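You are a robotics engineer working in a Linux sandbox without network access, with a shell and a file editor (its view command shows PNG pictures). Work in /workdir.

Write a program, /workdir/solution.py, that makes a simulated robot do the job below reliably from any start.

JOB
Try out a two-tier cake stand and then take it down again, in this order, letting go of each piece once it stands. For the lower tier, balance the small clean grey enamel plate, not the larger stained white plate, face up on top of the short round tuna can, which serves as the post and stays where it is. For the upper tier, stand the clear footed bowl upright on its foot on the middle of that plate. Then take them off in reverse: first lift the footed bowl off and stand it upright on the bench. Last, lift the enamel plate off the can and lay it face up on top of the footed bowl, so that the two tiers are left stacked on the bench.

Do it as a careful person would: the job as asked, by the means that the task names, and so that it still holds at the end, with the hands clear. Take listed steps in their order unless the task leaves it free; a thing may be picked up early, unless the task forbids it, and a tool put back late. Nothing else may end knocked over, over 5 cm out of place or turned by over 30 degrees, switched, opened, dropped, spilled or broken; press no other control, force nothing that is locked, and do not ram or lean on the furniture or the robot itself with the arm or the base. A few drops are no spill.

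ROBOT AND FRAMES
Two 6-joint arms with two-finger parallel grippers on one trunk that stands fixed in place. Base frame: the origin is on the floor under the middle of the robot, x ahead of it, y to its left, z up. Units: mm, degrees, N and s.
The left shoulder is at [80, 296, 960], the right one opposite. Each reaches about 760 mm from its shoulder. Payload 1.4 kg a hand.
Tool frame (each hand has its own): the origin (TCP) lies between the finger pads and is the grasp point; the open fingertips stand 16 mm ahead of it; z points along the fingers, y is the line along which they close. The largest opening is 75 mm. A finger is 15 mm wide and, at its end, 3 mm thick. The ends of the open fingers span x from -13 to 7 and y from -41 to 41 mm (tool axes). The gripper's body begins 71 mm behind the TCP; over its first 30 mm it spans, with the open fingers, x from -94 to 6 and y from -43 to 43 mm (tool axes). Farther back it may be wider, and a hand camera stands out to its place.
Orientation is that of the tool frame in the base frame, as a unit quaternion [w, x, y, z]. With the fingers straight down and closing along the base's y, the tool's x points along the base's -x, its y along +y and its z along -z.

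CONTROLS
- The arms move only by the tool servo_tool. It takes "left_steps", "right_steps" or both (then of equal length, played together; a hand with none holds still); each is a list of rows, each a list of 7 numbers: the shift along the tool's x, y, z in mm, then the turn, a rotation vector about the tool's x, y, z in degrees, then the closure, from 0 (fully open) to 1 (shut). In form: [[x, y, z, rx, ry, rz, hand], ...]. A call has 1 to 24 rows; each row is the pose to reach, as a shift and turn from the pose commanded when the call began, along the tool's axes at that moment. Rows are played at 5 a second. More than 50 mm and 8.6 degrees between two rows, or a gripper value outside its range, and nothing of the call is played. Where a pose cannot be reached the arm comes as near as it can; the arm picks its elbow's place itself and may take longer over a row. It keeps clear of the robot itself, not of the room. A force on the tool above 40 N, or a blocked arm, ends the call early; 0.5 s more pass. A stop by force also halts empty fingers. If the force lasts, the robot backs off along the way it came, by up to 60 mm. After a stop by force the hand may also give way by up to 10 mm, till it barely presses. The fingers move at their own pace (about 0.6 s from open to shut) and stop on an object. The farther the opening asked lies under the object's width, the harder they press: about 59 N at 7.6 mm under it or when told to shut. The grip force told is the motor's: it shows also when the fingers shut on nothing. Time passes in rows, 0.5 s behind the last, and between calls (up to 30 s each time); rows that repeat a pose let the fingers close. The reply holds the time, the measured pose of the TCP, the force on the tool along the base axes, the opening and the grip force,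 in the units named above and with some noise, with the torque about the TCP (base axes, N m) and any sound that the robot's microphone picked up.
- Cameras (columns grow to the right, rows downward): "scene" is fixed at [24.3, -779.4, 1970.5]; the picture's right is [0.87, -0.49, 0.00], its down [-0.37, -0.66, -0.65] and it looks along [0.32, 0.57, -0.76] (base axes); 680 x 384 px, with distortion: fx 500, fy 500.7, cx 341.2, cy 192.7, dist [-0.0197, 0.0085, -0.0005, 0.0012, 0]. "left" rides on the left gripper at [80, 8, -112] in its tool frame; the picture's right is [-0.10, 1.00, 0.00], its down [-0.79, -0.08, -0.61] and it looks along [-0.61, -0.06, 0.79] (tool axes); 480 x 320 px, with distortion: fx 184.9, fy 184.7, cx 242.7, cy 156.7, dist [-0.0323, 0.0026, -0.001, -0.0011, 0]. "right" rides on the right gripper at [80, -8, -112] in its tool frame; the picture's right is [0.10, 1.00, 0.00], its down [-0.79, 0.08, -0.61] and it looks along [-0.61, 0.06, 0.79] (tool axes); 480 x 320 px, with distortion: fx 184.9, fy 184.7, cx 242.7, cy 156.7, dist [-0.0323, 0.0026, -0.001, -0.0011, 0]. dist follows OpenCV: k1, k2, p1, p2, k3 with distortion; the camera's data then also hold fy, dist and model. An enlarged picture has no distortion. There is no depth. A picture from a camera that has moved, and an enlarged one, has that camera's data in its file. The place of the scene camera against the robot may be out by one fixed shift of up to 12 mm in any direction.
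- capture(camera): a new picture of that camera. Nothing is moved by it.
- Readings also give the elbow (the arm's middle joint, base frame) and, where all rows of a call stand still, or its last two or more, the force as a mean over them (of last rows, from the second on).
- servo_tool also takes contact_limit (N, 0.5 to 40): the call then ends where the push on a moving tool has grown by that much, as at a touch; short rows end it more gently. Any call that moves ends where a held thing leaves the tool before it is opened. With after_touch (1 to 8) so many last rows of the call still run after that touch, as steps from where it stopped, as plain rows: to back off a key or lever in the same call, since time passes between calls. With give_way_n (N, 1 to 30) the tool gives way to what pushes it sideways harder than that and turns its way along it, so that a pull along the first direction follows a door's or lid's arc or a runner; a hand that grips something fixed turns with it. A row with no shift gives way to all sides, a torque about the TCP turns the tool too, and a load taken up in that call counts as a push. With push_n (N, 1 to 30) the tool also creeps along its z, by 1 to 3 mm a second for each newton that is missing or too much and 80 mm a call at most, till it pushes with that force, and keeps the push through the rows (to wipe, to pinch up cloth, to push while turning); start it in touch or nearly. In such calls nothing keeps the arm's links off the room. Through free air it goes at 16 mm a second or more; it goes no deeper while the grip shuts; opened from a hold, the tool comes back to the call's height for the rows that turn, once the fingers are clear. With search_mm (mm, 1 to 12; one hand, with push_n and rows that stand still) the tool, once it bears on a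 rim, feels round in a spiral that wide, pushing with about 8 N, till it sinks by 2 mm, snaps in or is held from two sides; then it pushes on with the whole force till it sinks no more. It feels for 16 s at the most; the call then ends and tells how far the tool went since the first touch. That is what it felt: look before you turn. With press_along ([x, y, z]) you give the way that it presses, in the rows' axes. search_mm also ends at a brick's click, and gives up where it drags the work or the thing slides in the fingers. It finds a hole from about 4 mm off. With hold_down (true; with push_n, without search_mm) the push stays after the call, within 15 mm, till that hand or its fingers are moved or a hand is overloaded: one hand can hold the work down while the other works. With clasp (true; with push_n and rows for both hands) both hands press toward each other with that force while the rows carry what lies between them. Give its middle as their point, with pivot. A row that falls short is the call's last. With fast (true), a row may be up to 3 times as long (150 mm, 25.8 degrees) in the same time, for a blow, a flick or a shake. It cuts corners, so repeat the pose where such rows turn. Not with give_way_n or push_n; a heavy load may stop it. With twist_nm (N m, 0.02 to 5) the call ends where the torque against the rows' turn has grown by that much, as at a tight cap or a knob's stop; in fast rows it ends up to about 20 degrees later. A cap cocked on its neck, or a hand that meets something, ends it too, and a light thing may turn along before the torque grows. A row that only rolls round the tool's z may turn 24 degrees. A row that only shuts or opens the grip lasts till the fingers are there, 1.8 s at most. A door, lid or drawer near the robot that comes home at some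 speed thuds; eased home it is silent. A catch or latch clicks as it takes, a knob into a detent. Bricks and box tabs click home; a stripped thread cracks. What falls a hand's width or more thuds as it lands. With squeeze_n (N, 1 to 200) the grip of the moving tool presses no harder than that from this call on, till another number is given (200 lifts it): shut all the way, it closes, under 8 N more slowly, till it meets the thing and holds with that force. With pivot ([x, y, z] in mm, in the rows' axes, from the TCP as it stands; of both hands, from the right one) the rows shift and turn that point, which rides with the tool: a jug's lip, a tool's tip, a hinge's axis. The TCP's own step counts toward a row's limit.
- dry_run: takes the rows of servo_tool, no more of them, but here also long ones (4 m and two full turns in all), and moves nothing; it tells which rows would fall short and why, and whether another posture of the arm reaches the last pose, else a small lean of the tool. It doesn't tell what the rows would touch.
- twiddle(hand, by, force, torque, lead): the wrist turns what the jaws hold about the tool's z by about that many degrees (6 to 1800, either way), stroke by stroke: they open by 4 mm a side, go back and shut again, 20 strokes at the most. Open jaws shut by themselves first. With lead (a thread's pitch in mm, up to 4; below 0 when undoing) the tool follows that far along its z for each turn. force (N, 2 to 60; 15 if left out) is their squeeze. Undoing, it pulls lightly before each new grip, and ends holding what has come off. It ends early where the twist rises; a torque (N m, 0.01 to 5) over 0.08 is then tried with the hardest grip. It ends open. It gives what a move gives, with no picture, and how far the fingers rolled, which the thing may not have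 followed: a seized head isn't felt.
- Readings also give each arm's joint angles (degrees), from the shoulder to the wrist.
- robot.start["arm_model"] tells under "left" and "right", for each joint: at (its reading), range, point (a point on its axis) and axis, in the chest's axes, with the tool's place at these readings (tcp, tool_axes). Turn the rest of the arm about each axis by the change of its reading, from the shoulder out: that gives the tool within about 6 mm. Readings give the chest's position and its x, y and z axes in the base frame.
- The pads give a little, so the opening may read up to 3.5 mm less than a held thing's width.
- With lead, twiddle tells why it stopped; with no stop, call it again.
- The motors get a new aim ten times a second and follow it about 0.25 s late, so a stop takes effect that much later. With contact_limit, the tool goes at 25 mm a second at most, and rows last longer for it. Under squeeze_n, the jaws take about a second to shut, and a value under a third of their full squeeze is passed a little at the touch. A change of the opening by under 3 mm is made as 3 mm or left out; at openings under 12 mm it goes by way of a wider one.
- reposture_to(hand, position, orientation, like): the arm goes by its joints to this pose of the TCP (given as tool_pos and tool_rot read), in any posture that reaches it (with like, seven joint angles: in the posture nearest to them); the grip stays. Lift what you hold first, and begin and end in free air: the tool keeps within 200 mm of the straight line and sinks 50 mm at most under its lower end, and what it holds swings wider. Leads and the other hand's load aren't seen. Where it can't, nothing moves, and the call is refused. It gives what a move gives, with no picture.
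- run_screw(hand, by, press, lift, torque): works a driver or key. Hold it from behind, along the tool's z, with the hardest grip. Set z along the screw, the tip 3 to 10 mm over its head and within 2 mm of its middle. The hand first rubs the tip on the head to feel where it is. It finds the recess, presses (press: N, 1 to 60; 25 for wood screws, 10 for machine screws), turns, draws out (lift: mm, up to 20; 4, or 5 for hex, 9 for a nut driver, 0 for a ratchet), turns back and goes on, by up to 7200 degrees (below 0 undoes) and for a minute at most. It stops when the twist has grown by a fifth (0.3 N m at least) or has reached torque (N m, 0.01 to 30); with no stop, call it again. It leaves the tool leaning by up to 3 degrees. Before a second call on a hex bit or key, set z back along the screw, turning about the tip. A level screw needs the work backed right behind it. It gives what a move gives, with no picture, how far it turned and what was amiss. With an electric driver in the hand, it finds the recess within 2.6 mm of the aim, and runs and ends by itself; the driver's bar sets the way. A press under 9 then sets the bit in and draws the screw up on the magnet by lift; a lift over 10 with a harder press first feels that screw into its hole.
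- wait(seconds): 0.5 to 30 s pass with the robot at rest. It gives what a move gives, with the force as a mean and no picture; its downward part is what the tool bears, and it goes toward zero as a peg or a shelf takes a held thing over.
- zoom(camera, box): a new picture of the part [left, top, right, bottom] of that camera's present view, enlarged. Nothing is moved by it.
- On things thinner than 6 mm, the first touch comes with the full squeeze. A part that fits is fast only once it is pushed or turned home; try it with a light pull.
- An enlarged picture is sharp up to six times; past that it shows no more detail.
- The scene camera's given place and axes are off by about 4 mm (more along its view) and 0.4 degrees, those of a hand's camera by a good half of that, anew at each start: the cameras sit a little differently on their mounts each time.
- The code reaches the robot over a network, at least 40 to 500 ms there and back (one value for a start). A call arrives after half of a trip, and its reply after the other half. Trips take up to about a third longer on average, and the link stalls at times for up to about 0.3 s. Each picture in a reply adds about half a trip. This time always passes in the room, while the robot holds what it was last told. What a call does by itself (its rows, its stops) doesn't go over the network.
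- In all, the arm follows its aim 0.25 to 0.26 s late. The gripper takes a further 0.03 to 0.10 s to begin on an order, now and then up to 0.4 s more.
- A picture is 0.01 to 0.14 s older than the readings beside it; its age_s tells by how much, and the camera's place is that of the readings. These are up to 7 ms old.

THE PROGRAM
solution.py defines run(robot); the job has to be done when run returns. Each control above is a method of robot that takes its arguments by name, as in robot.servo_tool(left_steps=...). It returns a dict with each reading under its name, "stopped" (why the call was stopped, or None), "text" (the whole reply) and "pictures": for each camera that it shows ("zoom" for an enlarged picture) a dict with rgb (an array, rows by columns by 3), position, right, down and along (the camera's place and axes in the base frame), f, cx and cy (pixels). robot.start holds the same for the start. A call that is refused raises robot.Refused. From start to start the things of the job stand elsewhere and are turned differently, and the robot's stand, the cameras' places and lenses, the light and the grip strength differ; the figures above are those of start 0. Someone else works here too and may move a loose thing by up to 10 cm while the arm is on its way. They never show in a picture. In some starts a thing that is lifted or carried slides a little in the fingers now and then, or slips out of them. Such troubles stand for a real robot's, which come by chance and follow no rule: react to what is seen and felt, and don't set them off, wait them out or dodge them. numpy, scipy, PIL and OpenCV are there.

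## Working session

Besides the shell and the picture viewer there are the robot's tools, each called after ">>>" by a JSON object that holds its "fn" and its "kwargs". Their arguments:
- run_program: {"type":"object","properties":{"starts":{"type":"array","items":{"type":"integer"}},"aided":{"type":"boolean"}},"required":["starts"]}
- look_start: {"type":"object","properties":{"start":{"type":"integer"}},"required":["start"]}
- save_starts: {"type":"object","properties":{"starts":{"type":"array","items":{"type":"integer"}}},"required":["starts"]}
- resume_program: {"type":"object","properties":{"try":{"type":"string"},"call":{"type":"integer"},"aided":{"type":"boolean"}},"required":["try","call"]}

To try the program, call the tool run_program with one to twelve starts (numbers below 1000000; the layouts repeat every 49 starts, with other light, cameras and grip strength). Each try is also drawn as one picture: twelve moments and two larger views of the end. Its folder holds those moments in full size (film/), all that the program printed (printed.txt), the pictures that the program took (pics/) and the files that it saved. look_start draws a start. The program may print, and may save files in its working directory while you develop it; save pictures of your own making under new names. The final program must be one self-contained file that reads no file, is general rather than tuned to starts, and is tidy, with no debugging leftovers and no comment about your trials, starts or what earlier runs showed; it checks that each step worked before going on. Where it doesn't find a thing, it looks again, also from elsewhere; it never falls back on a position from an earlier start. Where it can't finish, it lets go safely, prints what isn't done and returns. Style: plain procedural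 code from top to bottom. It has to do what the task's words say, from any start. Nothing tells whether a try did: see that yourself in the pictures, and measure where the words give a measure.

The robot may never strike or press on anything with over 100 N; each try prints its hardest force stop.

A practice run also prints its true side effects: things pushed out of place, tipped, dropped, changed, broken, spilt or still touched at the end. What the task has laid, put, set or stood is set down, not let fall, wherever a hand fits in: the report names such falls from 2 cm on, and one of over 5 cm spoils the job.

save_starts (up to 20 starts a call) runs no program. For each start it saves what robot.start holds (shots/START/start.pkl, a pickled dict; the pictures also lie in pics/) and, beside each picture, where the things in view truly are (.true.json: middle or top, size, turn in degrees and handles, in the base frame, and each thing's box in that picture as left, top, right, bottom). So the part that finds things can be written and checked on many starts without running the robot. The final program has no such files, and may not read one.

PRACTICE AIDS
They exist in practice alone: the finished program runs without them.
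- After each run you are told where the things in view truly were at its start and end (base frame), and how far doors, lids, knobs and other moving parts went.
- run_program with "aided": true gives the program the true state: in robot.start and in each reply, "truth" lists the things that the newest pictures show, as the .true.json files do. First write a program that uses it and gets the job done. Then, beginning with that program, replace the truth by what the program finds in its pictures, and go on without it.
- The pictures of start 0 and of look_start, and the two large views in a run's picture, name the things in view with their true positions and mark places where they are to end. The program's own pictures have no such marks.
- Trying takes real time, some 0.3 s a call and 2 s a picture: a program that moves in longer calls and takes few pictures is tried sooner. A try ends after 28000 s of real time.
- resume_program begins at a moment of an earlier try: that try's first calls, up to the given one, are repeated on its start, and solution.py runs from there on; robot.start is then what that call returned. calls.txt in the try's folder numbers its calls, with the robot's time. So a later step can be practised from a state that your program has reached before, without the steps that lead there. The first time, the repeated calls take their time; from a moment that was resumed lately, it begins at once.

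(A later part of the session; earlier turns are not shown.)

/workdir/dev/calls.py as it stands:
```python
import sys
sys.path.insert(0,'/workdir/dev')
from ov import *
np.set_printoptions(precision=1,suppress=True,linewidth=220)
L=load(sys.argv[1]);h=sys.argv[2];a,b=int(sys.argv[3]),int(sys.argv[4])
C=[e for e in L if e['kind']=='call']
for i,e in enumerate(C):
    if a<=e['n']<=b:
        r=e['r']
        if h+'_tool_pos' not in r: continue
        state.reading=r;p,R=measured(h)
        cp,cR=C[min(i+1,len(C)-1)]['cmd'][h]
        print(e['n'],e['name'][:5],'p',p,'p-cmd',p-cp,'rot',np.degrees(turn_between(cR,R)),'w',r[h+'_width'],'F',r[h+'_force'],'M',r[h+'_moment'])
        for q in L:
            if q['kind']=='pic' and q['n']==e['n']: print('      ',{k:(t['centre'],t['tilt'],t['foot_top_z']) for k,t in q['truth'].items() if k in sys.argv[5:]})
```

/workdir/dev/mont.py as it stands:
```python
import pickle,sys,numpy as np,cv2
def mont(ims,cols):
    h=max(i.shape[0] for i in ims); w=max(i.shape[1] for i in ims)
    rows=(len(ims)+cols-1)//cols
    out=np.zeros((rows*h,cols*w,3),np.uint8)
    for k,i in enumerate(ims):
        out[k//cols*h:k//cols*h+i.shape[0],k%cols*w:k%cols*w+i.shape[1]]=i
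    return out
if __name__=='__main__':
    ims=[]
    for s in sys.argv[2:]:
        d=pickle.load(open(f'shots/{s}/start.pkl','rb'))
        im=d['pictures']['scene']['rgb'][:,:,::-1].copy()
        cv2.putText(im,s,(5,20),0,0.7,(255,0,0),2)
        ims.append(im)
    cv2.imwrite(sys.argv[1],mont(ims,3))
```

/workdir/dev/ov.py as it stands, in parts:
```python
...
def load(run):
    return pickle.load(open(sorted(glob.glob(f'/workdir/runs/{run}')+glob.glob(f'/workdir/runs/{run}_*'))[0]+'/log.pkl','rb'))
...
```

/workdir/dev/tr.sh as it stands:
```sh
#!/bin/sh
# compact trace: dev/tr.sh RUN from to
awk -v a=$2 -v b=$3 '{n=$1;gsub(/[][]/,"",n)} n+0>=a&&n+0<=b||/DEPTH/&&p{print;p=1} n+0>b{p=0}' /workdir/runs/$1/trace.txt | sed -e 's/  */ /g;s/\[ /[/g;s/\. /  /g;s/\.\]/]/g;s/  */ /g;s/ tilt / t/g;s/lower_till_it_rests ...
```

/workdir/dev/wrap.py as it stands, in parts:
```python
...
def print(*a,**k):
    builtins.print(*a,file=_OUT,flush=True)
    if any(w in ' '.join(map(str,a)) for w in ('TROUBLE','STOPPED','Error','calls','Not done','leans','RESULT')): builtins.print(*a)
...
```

```bash
cd /workdir; python dev/calls.py 034_start46 left 35 68 plate | cut -c1-150;  python dev/calls.py 034_start46 left 83 89 plate | cut -c1-150; dev/tr.sh 034_start9 20 52;dev/tr.sh 034_start26 30 62; dev/tr.sh 034_start35 28 66
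```

```text
35 servo p [496.1 103.5 966.1] p-cmd [ -6.2  -0.6 -11.1] rot [ 1.   2.  -0.3] w 3.5 F [-3.3, 0.3, 0.2] M [0.05, 0.11, 0.02]
36 servo p [498.5 106.6 966. ] p-cmd [ -7.5   0.3 -14.9] rot [ 1.2  2.6 -0.3] w 3.5 F [-2.6, 0.5, -2.3] M [0.03, 0.05, -0.01]
38 servo p [499.3 107.1 966.3] p-cmd [ -6.7   0.8 -10.6] rot [ 1.2  2.5 -0.2] w 3.5 F [-2.0, -0.3, 0.5] M [0.04, 0.12, 0.02]
39 servo p [500.6 106.4 962.5] p-cmd [ -5.4   0.1 -10.4] rot [ 1.2  2.5 -0.2] w 3.5 F [-1.8, -0.7, 0.8] M [0.09, 0.16, 0.01]
40 servo p [501.3 106.1 960.8] p-cmd [-4.7 -0.2 -8.1] rot [ 0.9  2.1 -0.2] w 3.5 F [0.4, -0.8, 1.5] M [0.07, 0.15, -0.03]
41 servo p [502.4 105.8 959.1] p-cmd [-3.6 -0.5 -5.8] rot [ 0.8  1.5 -0.2] w 3.5 F [0.4, 0.2, 1.4] M [0.06, 0.12, 0.03]
42 servo p [502.5 105.7 958. ] p-cmd [-3.5 -0.6 -2.9] rot [ 0.7  1.3 -0.3] w 3.5 F [0.3, -0.1, 1.1] M [0.06, 0.07, 0.04]
43 servo p [503.6 105.1 956.3] p-cmd [-2.4 -1.2 -0.6] rot [ 0.5  0.5 -0.4] w 3.5 F [-0.6, 0.0, 2.5] M [0.08, 0.09, 0.04]
44 servo p [504.3 104.9 955.1] p-cmd [-1.7 -1.4  2.2] rot [ 0.4  0.1 -0.3] w 3.5 F [-0.1, -0.2, 1.3] M [0.04, 0.01, 0.05]
45 servo p [504.5 104.4 953.8] p-cmd [-1.5 -1.9  4.9] rot [ 0.2 -0.2 -0.4] w 3.5 F [-0.7, -0.5, 1.8] M [0.04, -0.01, 0.01]
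46 servo p [505.9 104.3 952.6] p-cmd [-0.1 -2.   7.7] rot [ 0.  -0.9 -0.5] w 3.5 F [-1.0, -0.1, 2.2] M [0.03, -0.05, 0.04]
47 servo p [505.7 104.  952.7] p-cmd [-0.3 -2.3  2.1] rot [ 0.  -0.9 -0.5] w 3.5 F [0.7, 0.2, -1.3] M [-0.02, -0.17, -0.01]
49 servo p [498.9 105.4 961.4] p-cmd [ -7.1  -0.9 -17.2] rot [ 1.1  2.8 -0.5] w 3.5 F [-0.8, 1.0, -3.0] M [0.02, 0.04, -0.07]
51 servo p [497.9 102.6 965.7] p-cmd [ -3.3   1.4 -16. ] rot [ 1.2  2.9 -0.1] w 3.5 F [3.3, 0.2, -2.4] M [0.02, 0.1, -0.04]
52 servo p [494.7  99.6 967.3] p-cmd [ -2.7   0.8 -14.4] rot [1.2 2.7 0.1] w 3.5 F [2.6, -0.6, -1.3] M [0.0, 0.14, 0.0]
54 servo p [493.4 100.  966.2] p-cmd [ -4.    1.2 -11.5] rot [ 1.1  2.4 -0. ] w 3.5 F [1.0, -0.2, -1.1] M [0.04, 0.16, -0.02]
55 servo p [493.4  99.8 966.5] p-cmd [-4.   1.  -7.2] rot [1.1 2.1 0. ] w 3.5 F [-0.3, 1.0, 1.4] M [0.06, 0.12, -0.05]
56 servo p [493.5  99.8 961.4] p-cmd [-3.9  1.  -8.3] rot [1.1 2.3 0.1] w 3.5 F [0.1, 0.1, 1.9] M [0.04, 0.18, -0.03]
57 servo p [493.7  99.8 957.4] p-cmd [-3.7  1.  -8.3] rot [1.1 2.3 0.1] w 3.5 F [1.2, 0.6, 0.4] M [0.07, 0.2, -0.01]
58 servo p [493.7  99.7 953.6] p-cmd [-3.7  0.9 -8.1] rot [ 1.1  2.2 -0. ] w 3.5 F [0.6, -0.3, 0.8] M [0.07, 0.16, -0.06]
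59 servo p [493.8  99.5 949.7] p-cmd [-3.6  0.7 -8. ] rot [1.  2.4 0. ] w 3.5 F [-0.4, 0.1, 1.0] M [0.07, 0.15, -0.04]
60 servo p [494.7  99.5 949. ] p-cmd [-2.7  0.7 -4.7] rot [0.9 1.8 0. ] w 3.5 F [0.6, -0.3, 1.7] M [0.1, 0.21, -0.02]
61 servo p [496.8  99.5 948.2] p-cmd [-0.6  0.7 -1.5] rot [0.7 1.1 0.1] w 3.5 F [0.4, 0.6, 1.9] M [0.08, 0.18, 0.05]
62 servo p [497.2  99.3 947.2] p-cmd [-0.2  0.5  1.5] rot [0.4 0.5 0.1] w 3.5 F [-0.4, 0.1, 1.8] M [0.14, 0.17, 0.06]
63 servo p [497.9  98.4 946.8] p-cmd [ 0.5 -0.4  5.1] rot [ 0.2 -0.1 -0.1] w 3.5 F [-1.5, -0.1, 2.4] M [0.12, 0.17, 0.0]
64 servo p [499.   97.8 946.1] p-cmd [ 1.6 -1.   8.4] rot [-0.  -0.6 -0.2] w 3.5 F [-1.5, 0.4, 2.9] M [0.08, 0.15, 0.02]
65 servo p [498.2  97.2 946.2] p-cmd [ 0.8 -1.6  2.1] rot [-0.1 -0.6 -0.2] w 3.5 F [1.1, 0.0, -0.9] M [0.03, -0.04, -0.02]
67 servo p [490.8 100.9 953. ] p-cmd [ -6.6   2.1 -19.1] rot [ 1.1  3.3 -0.2] w 3.5 F [0.5, -0.5, -3.8] M [0.01, 0.0, -0.03]
84 servo p [502.2 109.2 962.1] p-cmd [ -5.6   0.2 -17.2] rot [ 0.9  2.7 -0.2] w 3.5 F [-0.5, 0.2, -4.7] M [0.0, -0.04, 0.0]
86 servo p [503.9 109.  967.9] p-cmd [ -3.9   0.  -11.4] rot [ 0.5  1.8 -0.3] w 45.2 F [-1.2, -0.8, -1.4] M [0.05, 0.02, 0.04]
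87 servo p [472.4 121.9 979.2] p-cmd [ 2.1 -2.2  2.9] rot [-0.1 -0.2  0.1] w 45.0 F [1.9, -2.3, -1.1] M [-0.02, -0.07, 0.01]
88 servo p [ 468.4  123.2 1007.3] p-cmd [-1.9 -0.9 -4. ] rot [0.1 0.6 0. ] w 45.0 F [0.6, -1.3, -2.4] M [-0.07, -0.05, 0.05]
[21] take w 3.2
[23] carry w 3.2 bearing -30
[24] plan_watch right bearing 30 slope 29 dist 300
[27] sight right can [522 65.1 900 ] lean 2.9 h 893| 0.74 | can c[514 66 919] t0 z900.0
[28] watch [16.5 -4.7 109 ] t6.1 p.72 c.73 | TRUE [15 -6 110] t5 err [2 1 -1]
[31] watch [-4.3 2.1 59.9] t0.7 p.79 c.65 | TRUE [-6 1 61] t2 err [2 1 -1]
[42] lower z 953.4 cmd 951.2
[43] watch [0.9 -0.6 40.1] t3.7 p.87 c.19 | TRUE [-0 -1 41] t4 err [1 1 -1]
[47] watch [0.4 -1.3 37.6] t0.8 p.85 c.21 | TRUE [-0 -1 38] t0 err [1 -0 -0]
[52] locate bowl [455.6 -152 900 ] b.56 | bowl c[445 -142 978] t0 z900.0
[30] carry w 3.6 bearing -10
[31] plan_watch left bearing -90 slope 36 dist 500
[35] sight left can [634.9 -239.8 900 ] lean 2.0 h 900| 0.68 | can c[624 -240 919] t0 z900.0
[36] watch [-6.9 0.6 213.5] t1.2 p.76 c.62 | TRUE [-7 1 212] t1 err [0 -1 2]
[40] watch [-3.5 5.5 60.3] t0.1 p.74 c.49 | TRUE [-3 0 57] t1 err [-1 5 3]
[42] watch [-3.7 0.9 58.7] t0.2 p.74 c.47 | TRUE [-3 -5 55] t1 err [-1 6 4]
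[51] lower z 969.2 cmd 966.7
[52] watch [1.2 1.6 43.4] t2.4 p.80 c.59 | TRUE [2 -4 40] t2 err [-0 5 3]
[56] watch [1.9 -1.9 38.3] t0.9 p.85 c.59 | TRUE [1 -4 38] t0 err [1 2 0]
[28] plan_watch right bearing 90 slope 36 dist 360
[32] sight right can [627.9 120.9 900 ] lean 0.9 h 895| 0.65 | can c[625 114 919] t0 z900.0
[33] watch [-7.9 1.7 115 ] t7.3 p.66 c.62 | TRUE [-7 5 114] t7 err [-1 -3 1]
[36] watch [-4.3 -2.6 59.3] t0.9 p.70 c.60 | TRUE [-4 2 58] t1 err [-1 -4 1]
[39] watch [-5.7 2.6 50.9] t0.8 p.70 c.60 | TRUE [-5 7 49] t2 err [-1 -4 2]
[42] watch [-4 1.7 55.4] t0.3 p.70 c.62 | TRUE [-4 7 53] t1 err [0 -5 2]
[54] lower z 951.1 cmd 948.8
[55] watch [5.8 1.8 42.2] t4.3 p.71 c.53 | TRUE [5 4 41] t4 err [1 -2 1]
[59] watch [6.2 2.9 38 ] t0.5 p.80 c.52 | TRUE [6 3 38] t0 err [0 -0 0]
[66] locate bowl [515.8 -154.4 900 ] b.42 | bowl c[517 -158 978] t0 z900.0
```

```bash
cd /workdir; python - <<'E'
import json,glob,numpy as np,collections
A={}
for s in range(49):
    T={}
    for f in glob.glob(f'shots/{s}/**/*.true.json',recursive=True):
        d=json.load(open(f)); d=d['things'] if isinstance(d,dict) else d
        for t in d: T[(t['name'],tuple(t.get('centre',t.get('top',[]))))]=t
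    A[s]=list(T.values())
rel=collections.defaultdict(list)
for s,T in A.items():
    b=[t for t in T if t['name']=='tiled bench'][0]; bc=np.array(b.get('centre',b.get('top')))
    for t in T:
        c=t.get('centre',t.get('top'))
        if c and t['name'] not in('enamel plate','can of tuna','footed trifle bowl'): rel[(t['name'],tuple((np.array(c)-bc).round(-1)),tuple(t.get('size',[])))].append(s)
for k,v in sorted(rel.items()): print(k[0],[int(x) for x in k[1]],k[2],len(v))
E
python dev/ov.py c3 s0.9 bare 034_start46 30 48 66 83 85 89
```

```text
Traceback (most recent call last):
  File "<stdin>", line 11, in <module>
IndexError: list index out of range
```

View /workdir/view/z.png

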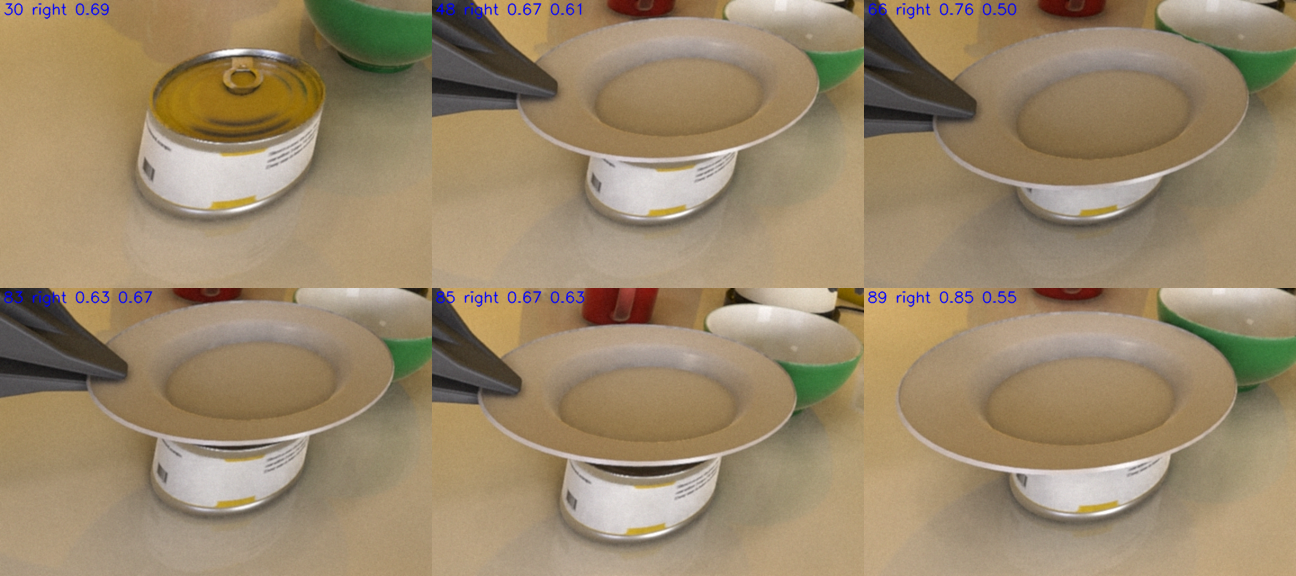

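```bash
cd /workdir; python - <<'E'
import json,glob,numpy as np,collections
f=glob.glob('shots/9/**/*.true.json',recursive=True); print(f)
for x in f:
    d=json.load(open(x)); d=d['things'] if isinstance(d,dict) else d
    for t in d: print(x[-22:],{k:v for k,v in t.items() if k in('name','centre','top','size','top_centre')})
E
python - <<'E'
import pickle,glob
L=pickle.load(open('/workdir/shots/9/start.pkl','rb')); print(L.keys())
E
```

```text
['shots/9/pics/000_scene.true.json', 'shots/9/pics/000_right.true.json', 'shots/9/pics/000_left.true.json']
cs/000_scene.true.json {'name': 'enamel plate', 'centre': [382.0, 226.0, 913.0], 'size': [166.0, 166.0, 26.0]}
cs/000_scene.true.json {'name': 'can of tuna', 'centre': [514.0, 66.0, 919.0], 'size': [85.0, 85.0, 38.0]}
cs/000_scene.true.json {'name': 'footed trifle bowl', 'centre': [445.0, -142.0, 978.0], 'size': [179.0, 175.0, 157.0]}
cs/000_scene.true.json {'name': 'tiled bench', 'top': [710.0, 70.0, 900.0], 'size': [1360.0, 740.0]}
cs/000_scene.true.json {'name': 'mug', 'centre': [650.0, 370.0, 947.0], 'size': [116.0, 78.0, 95.0]}
cs/000_scene.true.json {'name': 'towel drawer', 'centre': [536.0, 395.0, 746.0]}
cs/000_scene.true.json {'name': 'cereal bowl', 'centre': [670.0, 150.0, 934.0], 'size': [150.0, 148.0, 68.0]}
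cs/000_right.true.json {'name': 'enamel plate', 'centre': [382.0, 226.0, 913.0], 'size': [166.0, 166.0, 26.0]}
cs/000_right.true.json {'name': 'can of tuna', 'centre': [514.0, 66.0, 919.0], 'size': [85.0, 85.0, 38.0]}
cs/000_right.true.json {'name': 'footed trifle bowl', 'centre': [445.0, -142.0, 978.0], 'size': [179.0, 175.0, 157.0]}
cs/000_right.true.json {'name': 'tiled bench', 'top': [710.0, 70.0, 900.0], 'size': [1360.0, 740.0]}
cs/000_right.true.json {'name': 'mug', 'centre': [650.0, 370.0, 947.0], 'size': [116.0, 78.0, 95.0]}
cs/000_right.true.json {'name': 'towel drawer', 'centre': [536.0, 395.0, 746.0]}
cs/000_right.true.json {'name': 'cereal bowl', 'centre': [670.0, 150.0, 934.0], 'size': [150.0, 148.0, 68.0]}
ics/000_left.true.json {'name': 'enamel plate', 'centre': [382.0, 226.0, 913.0], 'size': [166.0, 166.0, 26.0]}
ics/000_left.true.json {'name': 'can of tuna', 'centre': [514.0, 66.0, 919.0], 'size': [85.0, 85.0, 38.0]}
ics/000_left.true.json {'name': 'footed trifle bowl', 'centre': [445.0, -142.0, 978.0], 'size': [179.0, 175.0, 157.0]}
ics/000_left.true.json {'name': 'tiled bench', 'top': [710.0, 70.0, 900.0], 'size': [1360.0, 740.0]}
ics/000_left.true.json {'name': 'mug', 'centre': [650.0, 370.0, 947.0], 'size': [116.0, 78.0, 95.0]}
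ics/000_left.true.json {'name': 'towel drawer', 'centre': [536.0, 395.0, 746.0]}
ics/000_left.true.json {'name': 'cereal bowl', 'centre': [670.0, 150.0, 934.0], 'size': [150.0, 148.0, 68.0]}
dict_keys(['stopped', 'text', 'time', 'left_tool_pos', 'left_tool_rot', 'left_force', 'left_moment', 'left_width', 'left_grip_force', 'left_joint angles', 'left_elbow', 'right_tool_pos', 'right_tool_rot', 'right_force', 'right_moment', 'right_width', 'right_grip_force', 'right_joint angles', 'right_elbow', 'chest position', 'chest axes', 'pictures', 'arm_model'])
```

```bash
cd /workdir; python - <<'E'
import json,glob,numpy as np,collections
rel=collections.defaultdict(list); rows=[]
for s in range(49):
    T=[]
    for f in glob.glob(f'shots/{s}/**/*.true.json',recursive=True):
        d=json.load(open(f)); T+=d['things'] if isinstance(d,dict) else d
    b=[t for t in T if 'top' in t and t['top'][2]==900]
    if not b: print('none',s,{t['name'] for t in T}); continue
    bc=np.array(b[0]['top']); P={t['name']:np.array(t['centre'])-bc for t in T if 'centre' in t}
    for t in T:
        if 'centre' in t and 'size' in t and t['name'] not in('enamel plate','can of tuna','footed trifle bowl'): rel[(t['name'],tuple((np.array(t['centre'])-bc)),tuple(t['size']))].append(s)
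    rows.append((s,bc,P))
for k,v in sorted(rel.items()): print(k[0],[int(x) for x in k[1]],k[2],len(set(v)))
for s,bc,P in rows:
    c=P['can of tuna'][:2]
    g=[np.hypot(*(c-p))-r-83 for p,r in(([-40,80],75),([-60,300],45),([-50,-300],45))]
    print(s,'bench',bc[:2].astype(int),'can',c.astype(int),'plate',P['enamel plate'][:2].astype(int),'bowl',P['footed trifle bowl'][:2].astype(int),'gap %.0f'%min(g))
E
```

```text
none 36 {'cutlery drawer', 'footed trifle bowl', 'towel drawer', 'can of tuna', 'enamel plate'}
cereal bowl [-40, 80, 34] (150.0, 148.0, 68.0) 10
mug [-60, 300, 47] (116.0, 78.0, 95.0) 40
mug [-50, -300, 47] (116.0, 78.0, 95.0) 28
teaspoon [-40, -120, 7] (140.0, 29.0, 14.0) 1
0 bench [760  20] can [-331  -38] plate [-306  206] bowl [-295 -304] gap 156
1 bench [760  20] can [-193  -81] plate [-238  262] bowl [-250 -270] gap 64
2 bench [810 170] can [-314  -14] plate [-272  152] bowl [-253 -373] gap 132
3 bench [760  20] can [-336  -34] plate [-302  166] bowl [-245 -285] gap 159
4 bench [760  20] can [-323  -42] plate [-290  180] bowl [-237 -347] gap 150
5 bench [760  20] can [-330  -13] plate [-264  245] bowl [-222 -275] gap 147
6 bench [760  20] can [-275 -103] plate [-311  184] bowl [-298 -305] gap 140
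7 bench [760 -30] can [-210  -23] plate [-304  205] bowl [-261 -288] gap 41
8 bench [810 170] can [-303  -24] plate [-294  161] bowl [-267 -373] gap 125
9 bench [710  70] can [-196   -4] plate [-328  156] bowl [-265 -212] gap 19
10 bench [810 170] can [-284  -73] plate [-269  107] bowl [-305 -287] gap 130
11 bench [760  20] can [-351  -86] plate [-251  175] bowl [-287 -347] gap 195
12 bench [760  20] can [-182   -8] plate [-259  166] bowl [-287 -265] gap 9
13 bench [760 -30] can [-280  -99] plate [-300  139] bowl [-278 -299] gap 141
14 bench [760  20] can [-308   17] plate [-277  227] bowl [-284 -292] gap 117
15 bench [760 120] can [-343 -125] plate [-261  178] bowl [-288 -361] gap 208
16 bench [760  20] can [-245  -61] plate [-301  223] bowl [-300 -244] gap 91
17 bench [710  70] can [-261  -93] plate [-283  107] bowl [-255 -317] gap 123
18 bench [760  20] can [-310  -21] plate [-302  183] bowl [-292 -341] gap 130
19 bench [760 -80] can [-295  -91] plate [-276  170] bowl [-290 -330] gap 149
20 bench [710 -30] can [-173  -72] plate [-253  117] bowl [-307 -262] gap 44
21 bench [760  20] can [-251  -27] plate [-309  158] bowl [-264 -371] gap 79
22 bench [760  20] can [-249  -14] plate [-287  251] bowl [-284 -279] gap 71
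23 bench [810 170] can [-255  -63] plate [-258  127] bowl [-284 -335] gap 100
24 bench [760  20] can [-314   -9] plate [-285  260] bowl [-295 -227] gap 130
25 bench [760 -30] can [-224  -48] plate [-277  196] bowl [-260 -290] gap 66
26 bench [ 810 -130] can [-186 -110] plate [-299  242] bowl [-250 -270] gap 82
27 bench [760  20] can [-234  -18] plate [-321  193] bowl [-241 -254] gap 59
28 bench [760  70] can [-216  -35] plate [-247  172] bowl [-294 -285] gap 52
29 bench [760  20] can [-242  -20] plate [-281  237] bowl [-259 -246] gap 67
30 bench [710  20] can [-224  -82] plate [-259  236] bowl [-278 -259] gap 87
31 bench [760  20] can [-249  -52] plate [-291  168] bowl [-274 -299] gap 89
32 bench [710  20] can [-289 -136] plate [-243  167] bowl [-267 -360] gap 162
33 bench [760  20] can [-221  -16] plate [-302  170] bowl [-273 -359] gap 47
34 bench [760 -30] can [-251  -55] plate [-267  100] bowl [-262 -325] gap 92
35 bench [810 170] can [-185  -56] plate [-278  196] bowl [-293 -328] gap 41
37 bench [760  20] can [-325 -100] plate [-283  117] bowl [-274 -295] gap 179
38 bench [760  20] can [-227 -123] plate [-319  147] bowl [-267 -312] gap 118
39 bench [760  20] can [-314  -89] plate [-281  191] bowl [-301 -312] gap 164
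40 bench [760  20] can [-215 -104] plate [-295  147] bowl [-325 -282] gap 96
41 bench [760  20] can [-290  -66] plate [-227  268] bowl [-289 -259] gap 132
42 bench [760  70] can [-277    0] plate [-274  213] bowl [-243 -186] gap 92
43 bench [760  20] can [-295  -15] plate [-243  176] bowl [-280 -341] gap 114
44 bench [710  70] can [-229  -70] plate [-287  118] bowl [-264 -270] gap 83
45 bench [760  20] can [-267  -34] plate [-292  170] bowl [-257 -240] gap 96
46 bench [760  20] can [-188   54] plate [-249  227] bowl [-236 -271] gap -8
47 bench [760 120] can [-188   -9] plate [-297  170] bowl [-266 -289] gap 15
48 bench [760  20] can [-214  -86] plate [-282  119] bowl [-280 -286] gap 82
```

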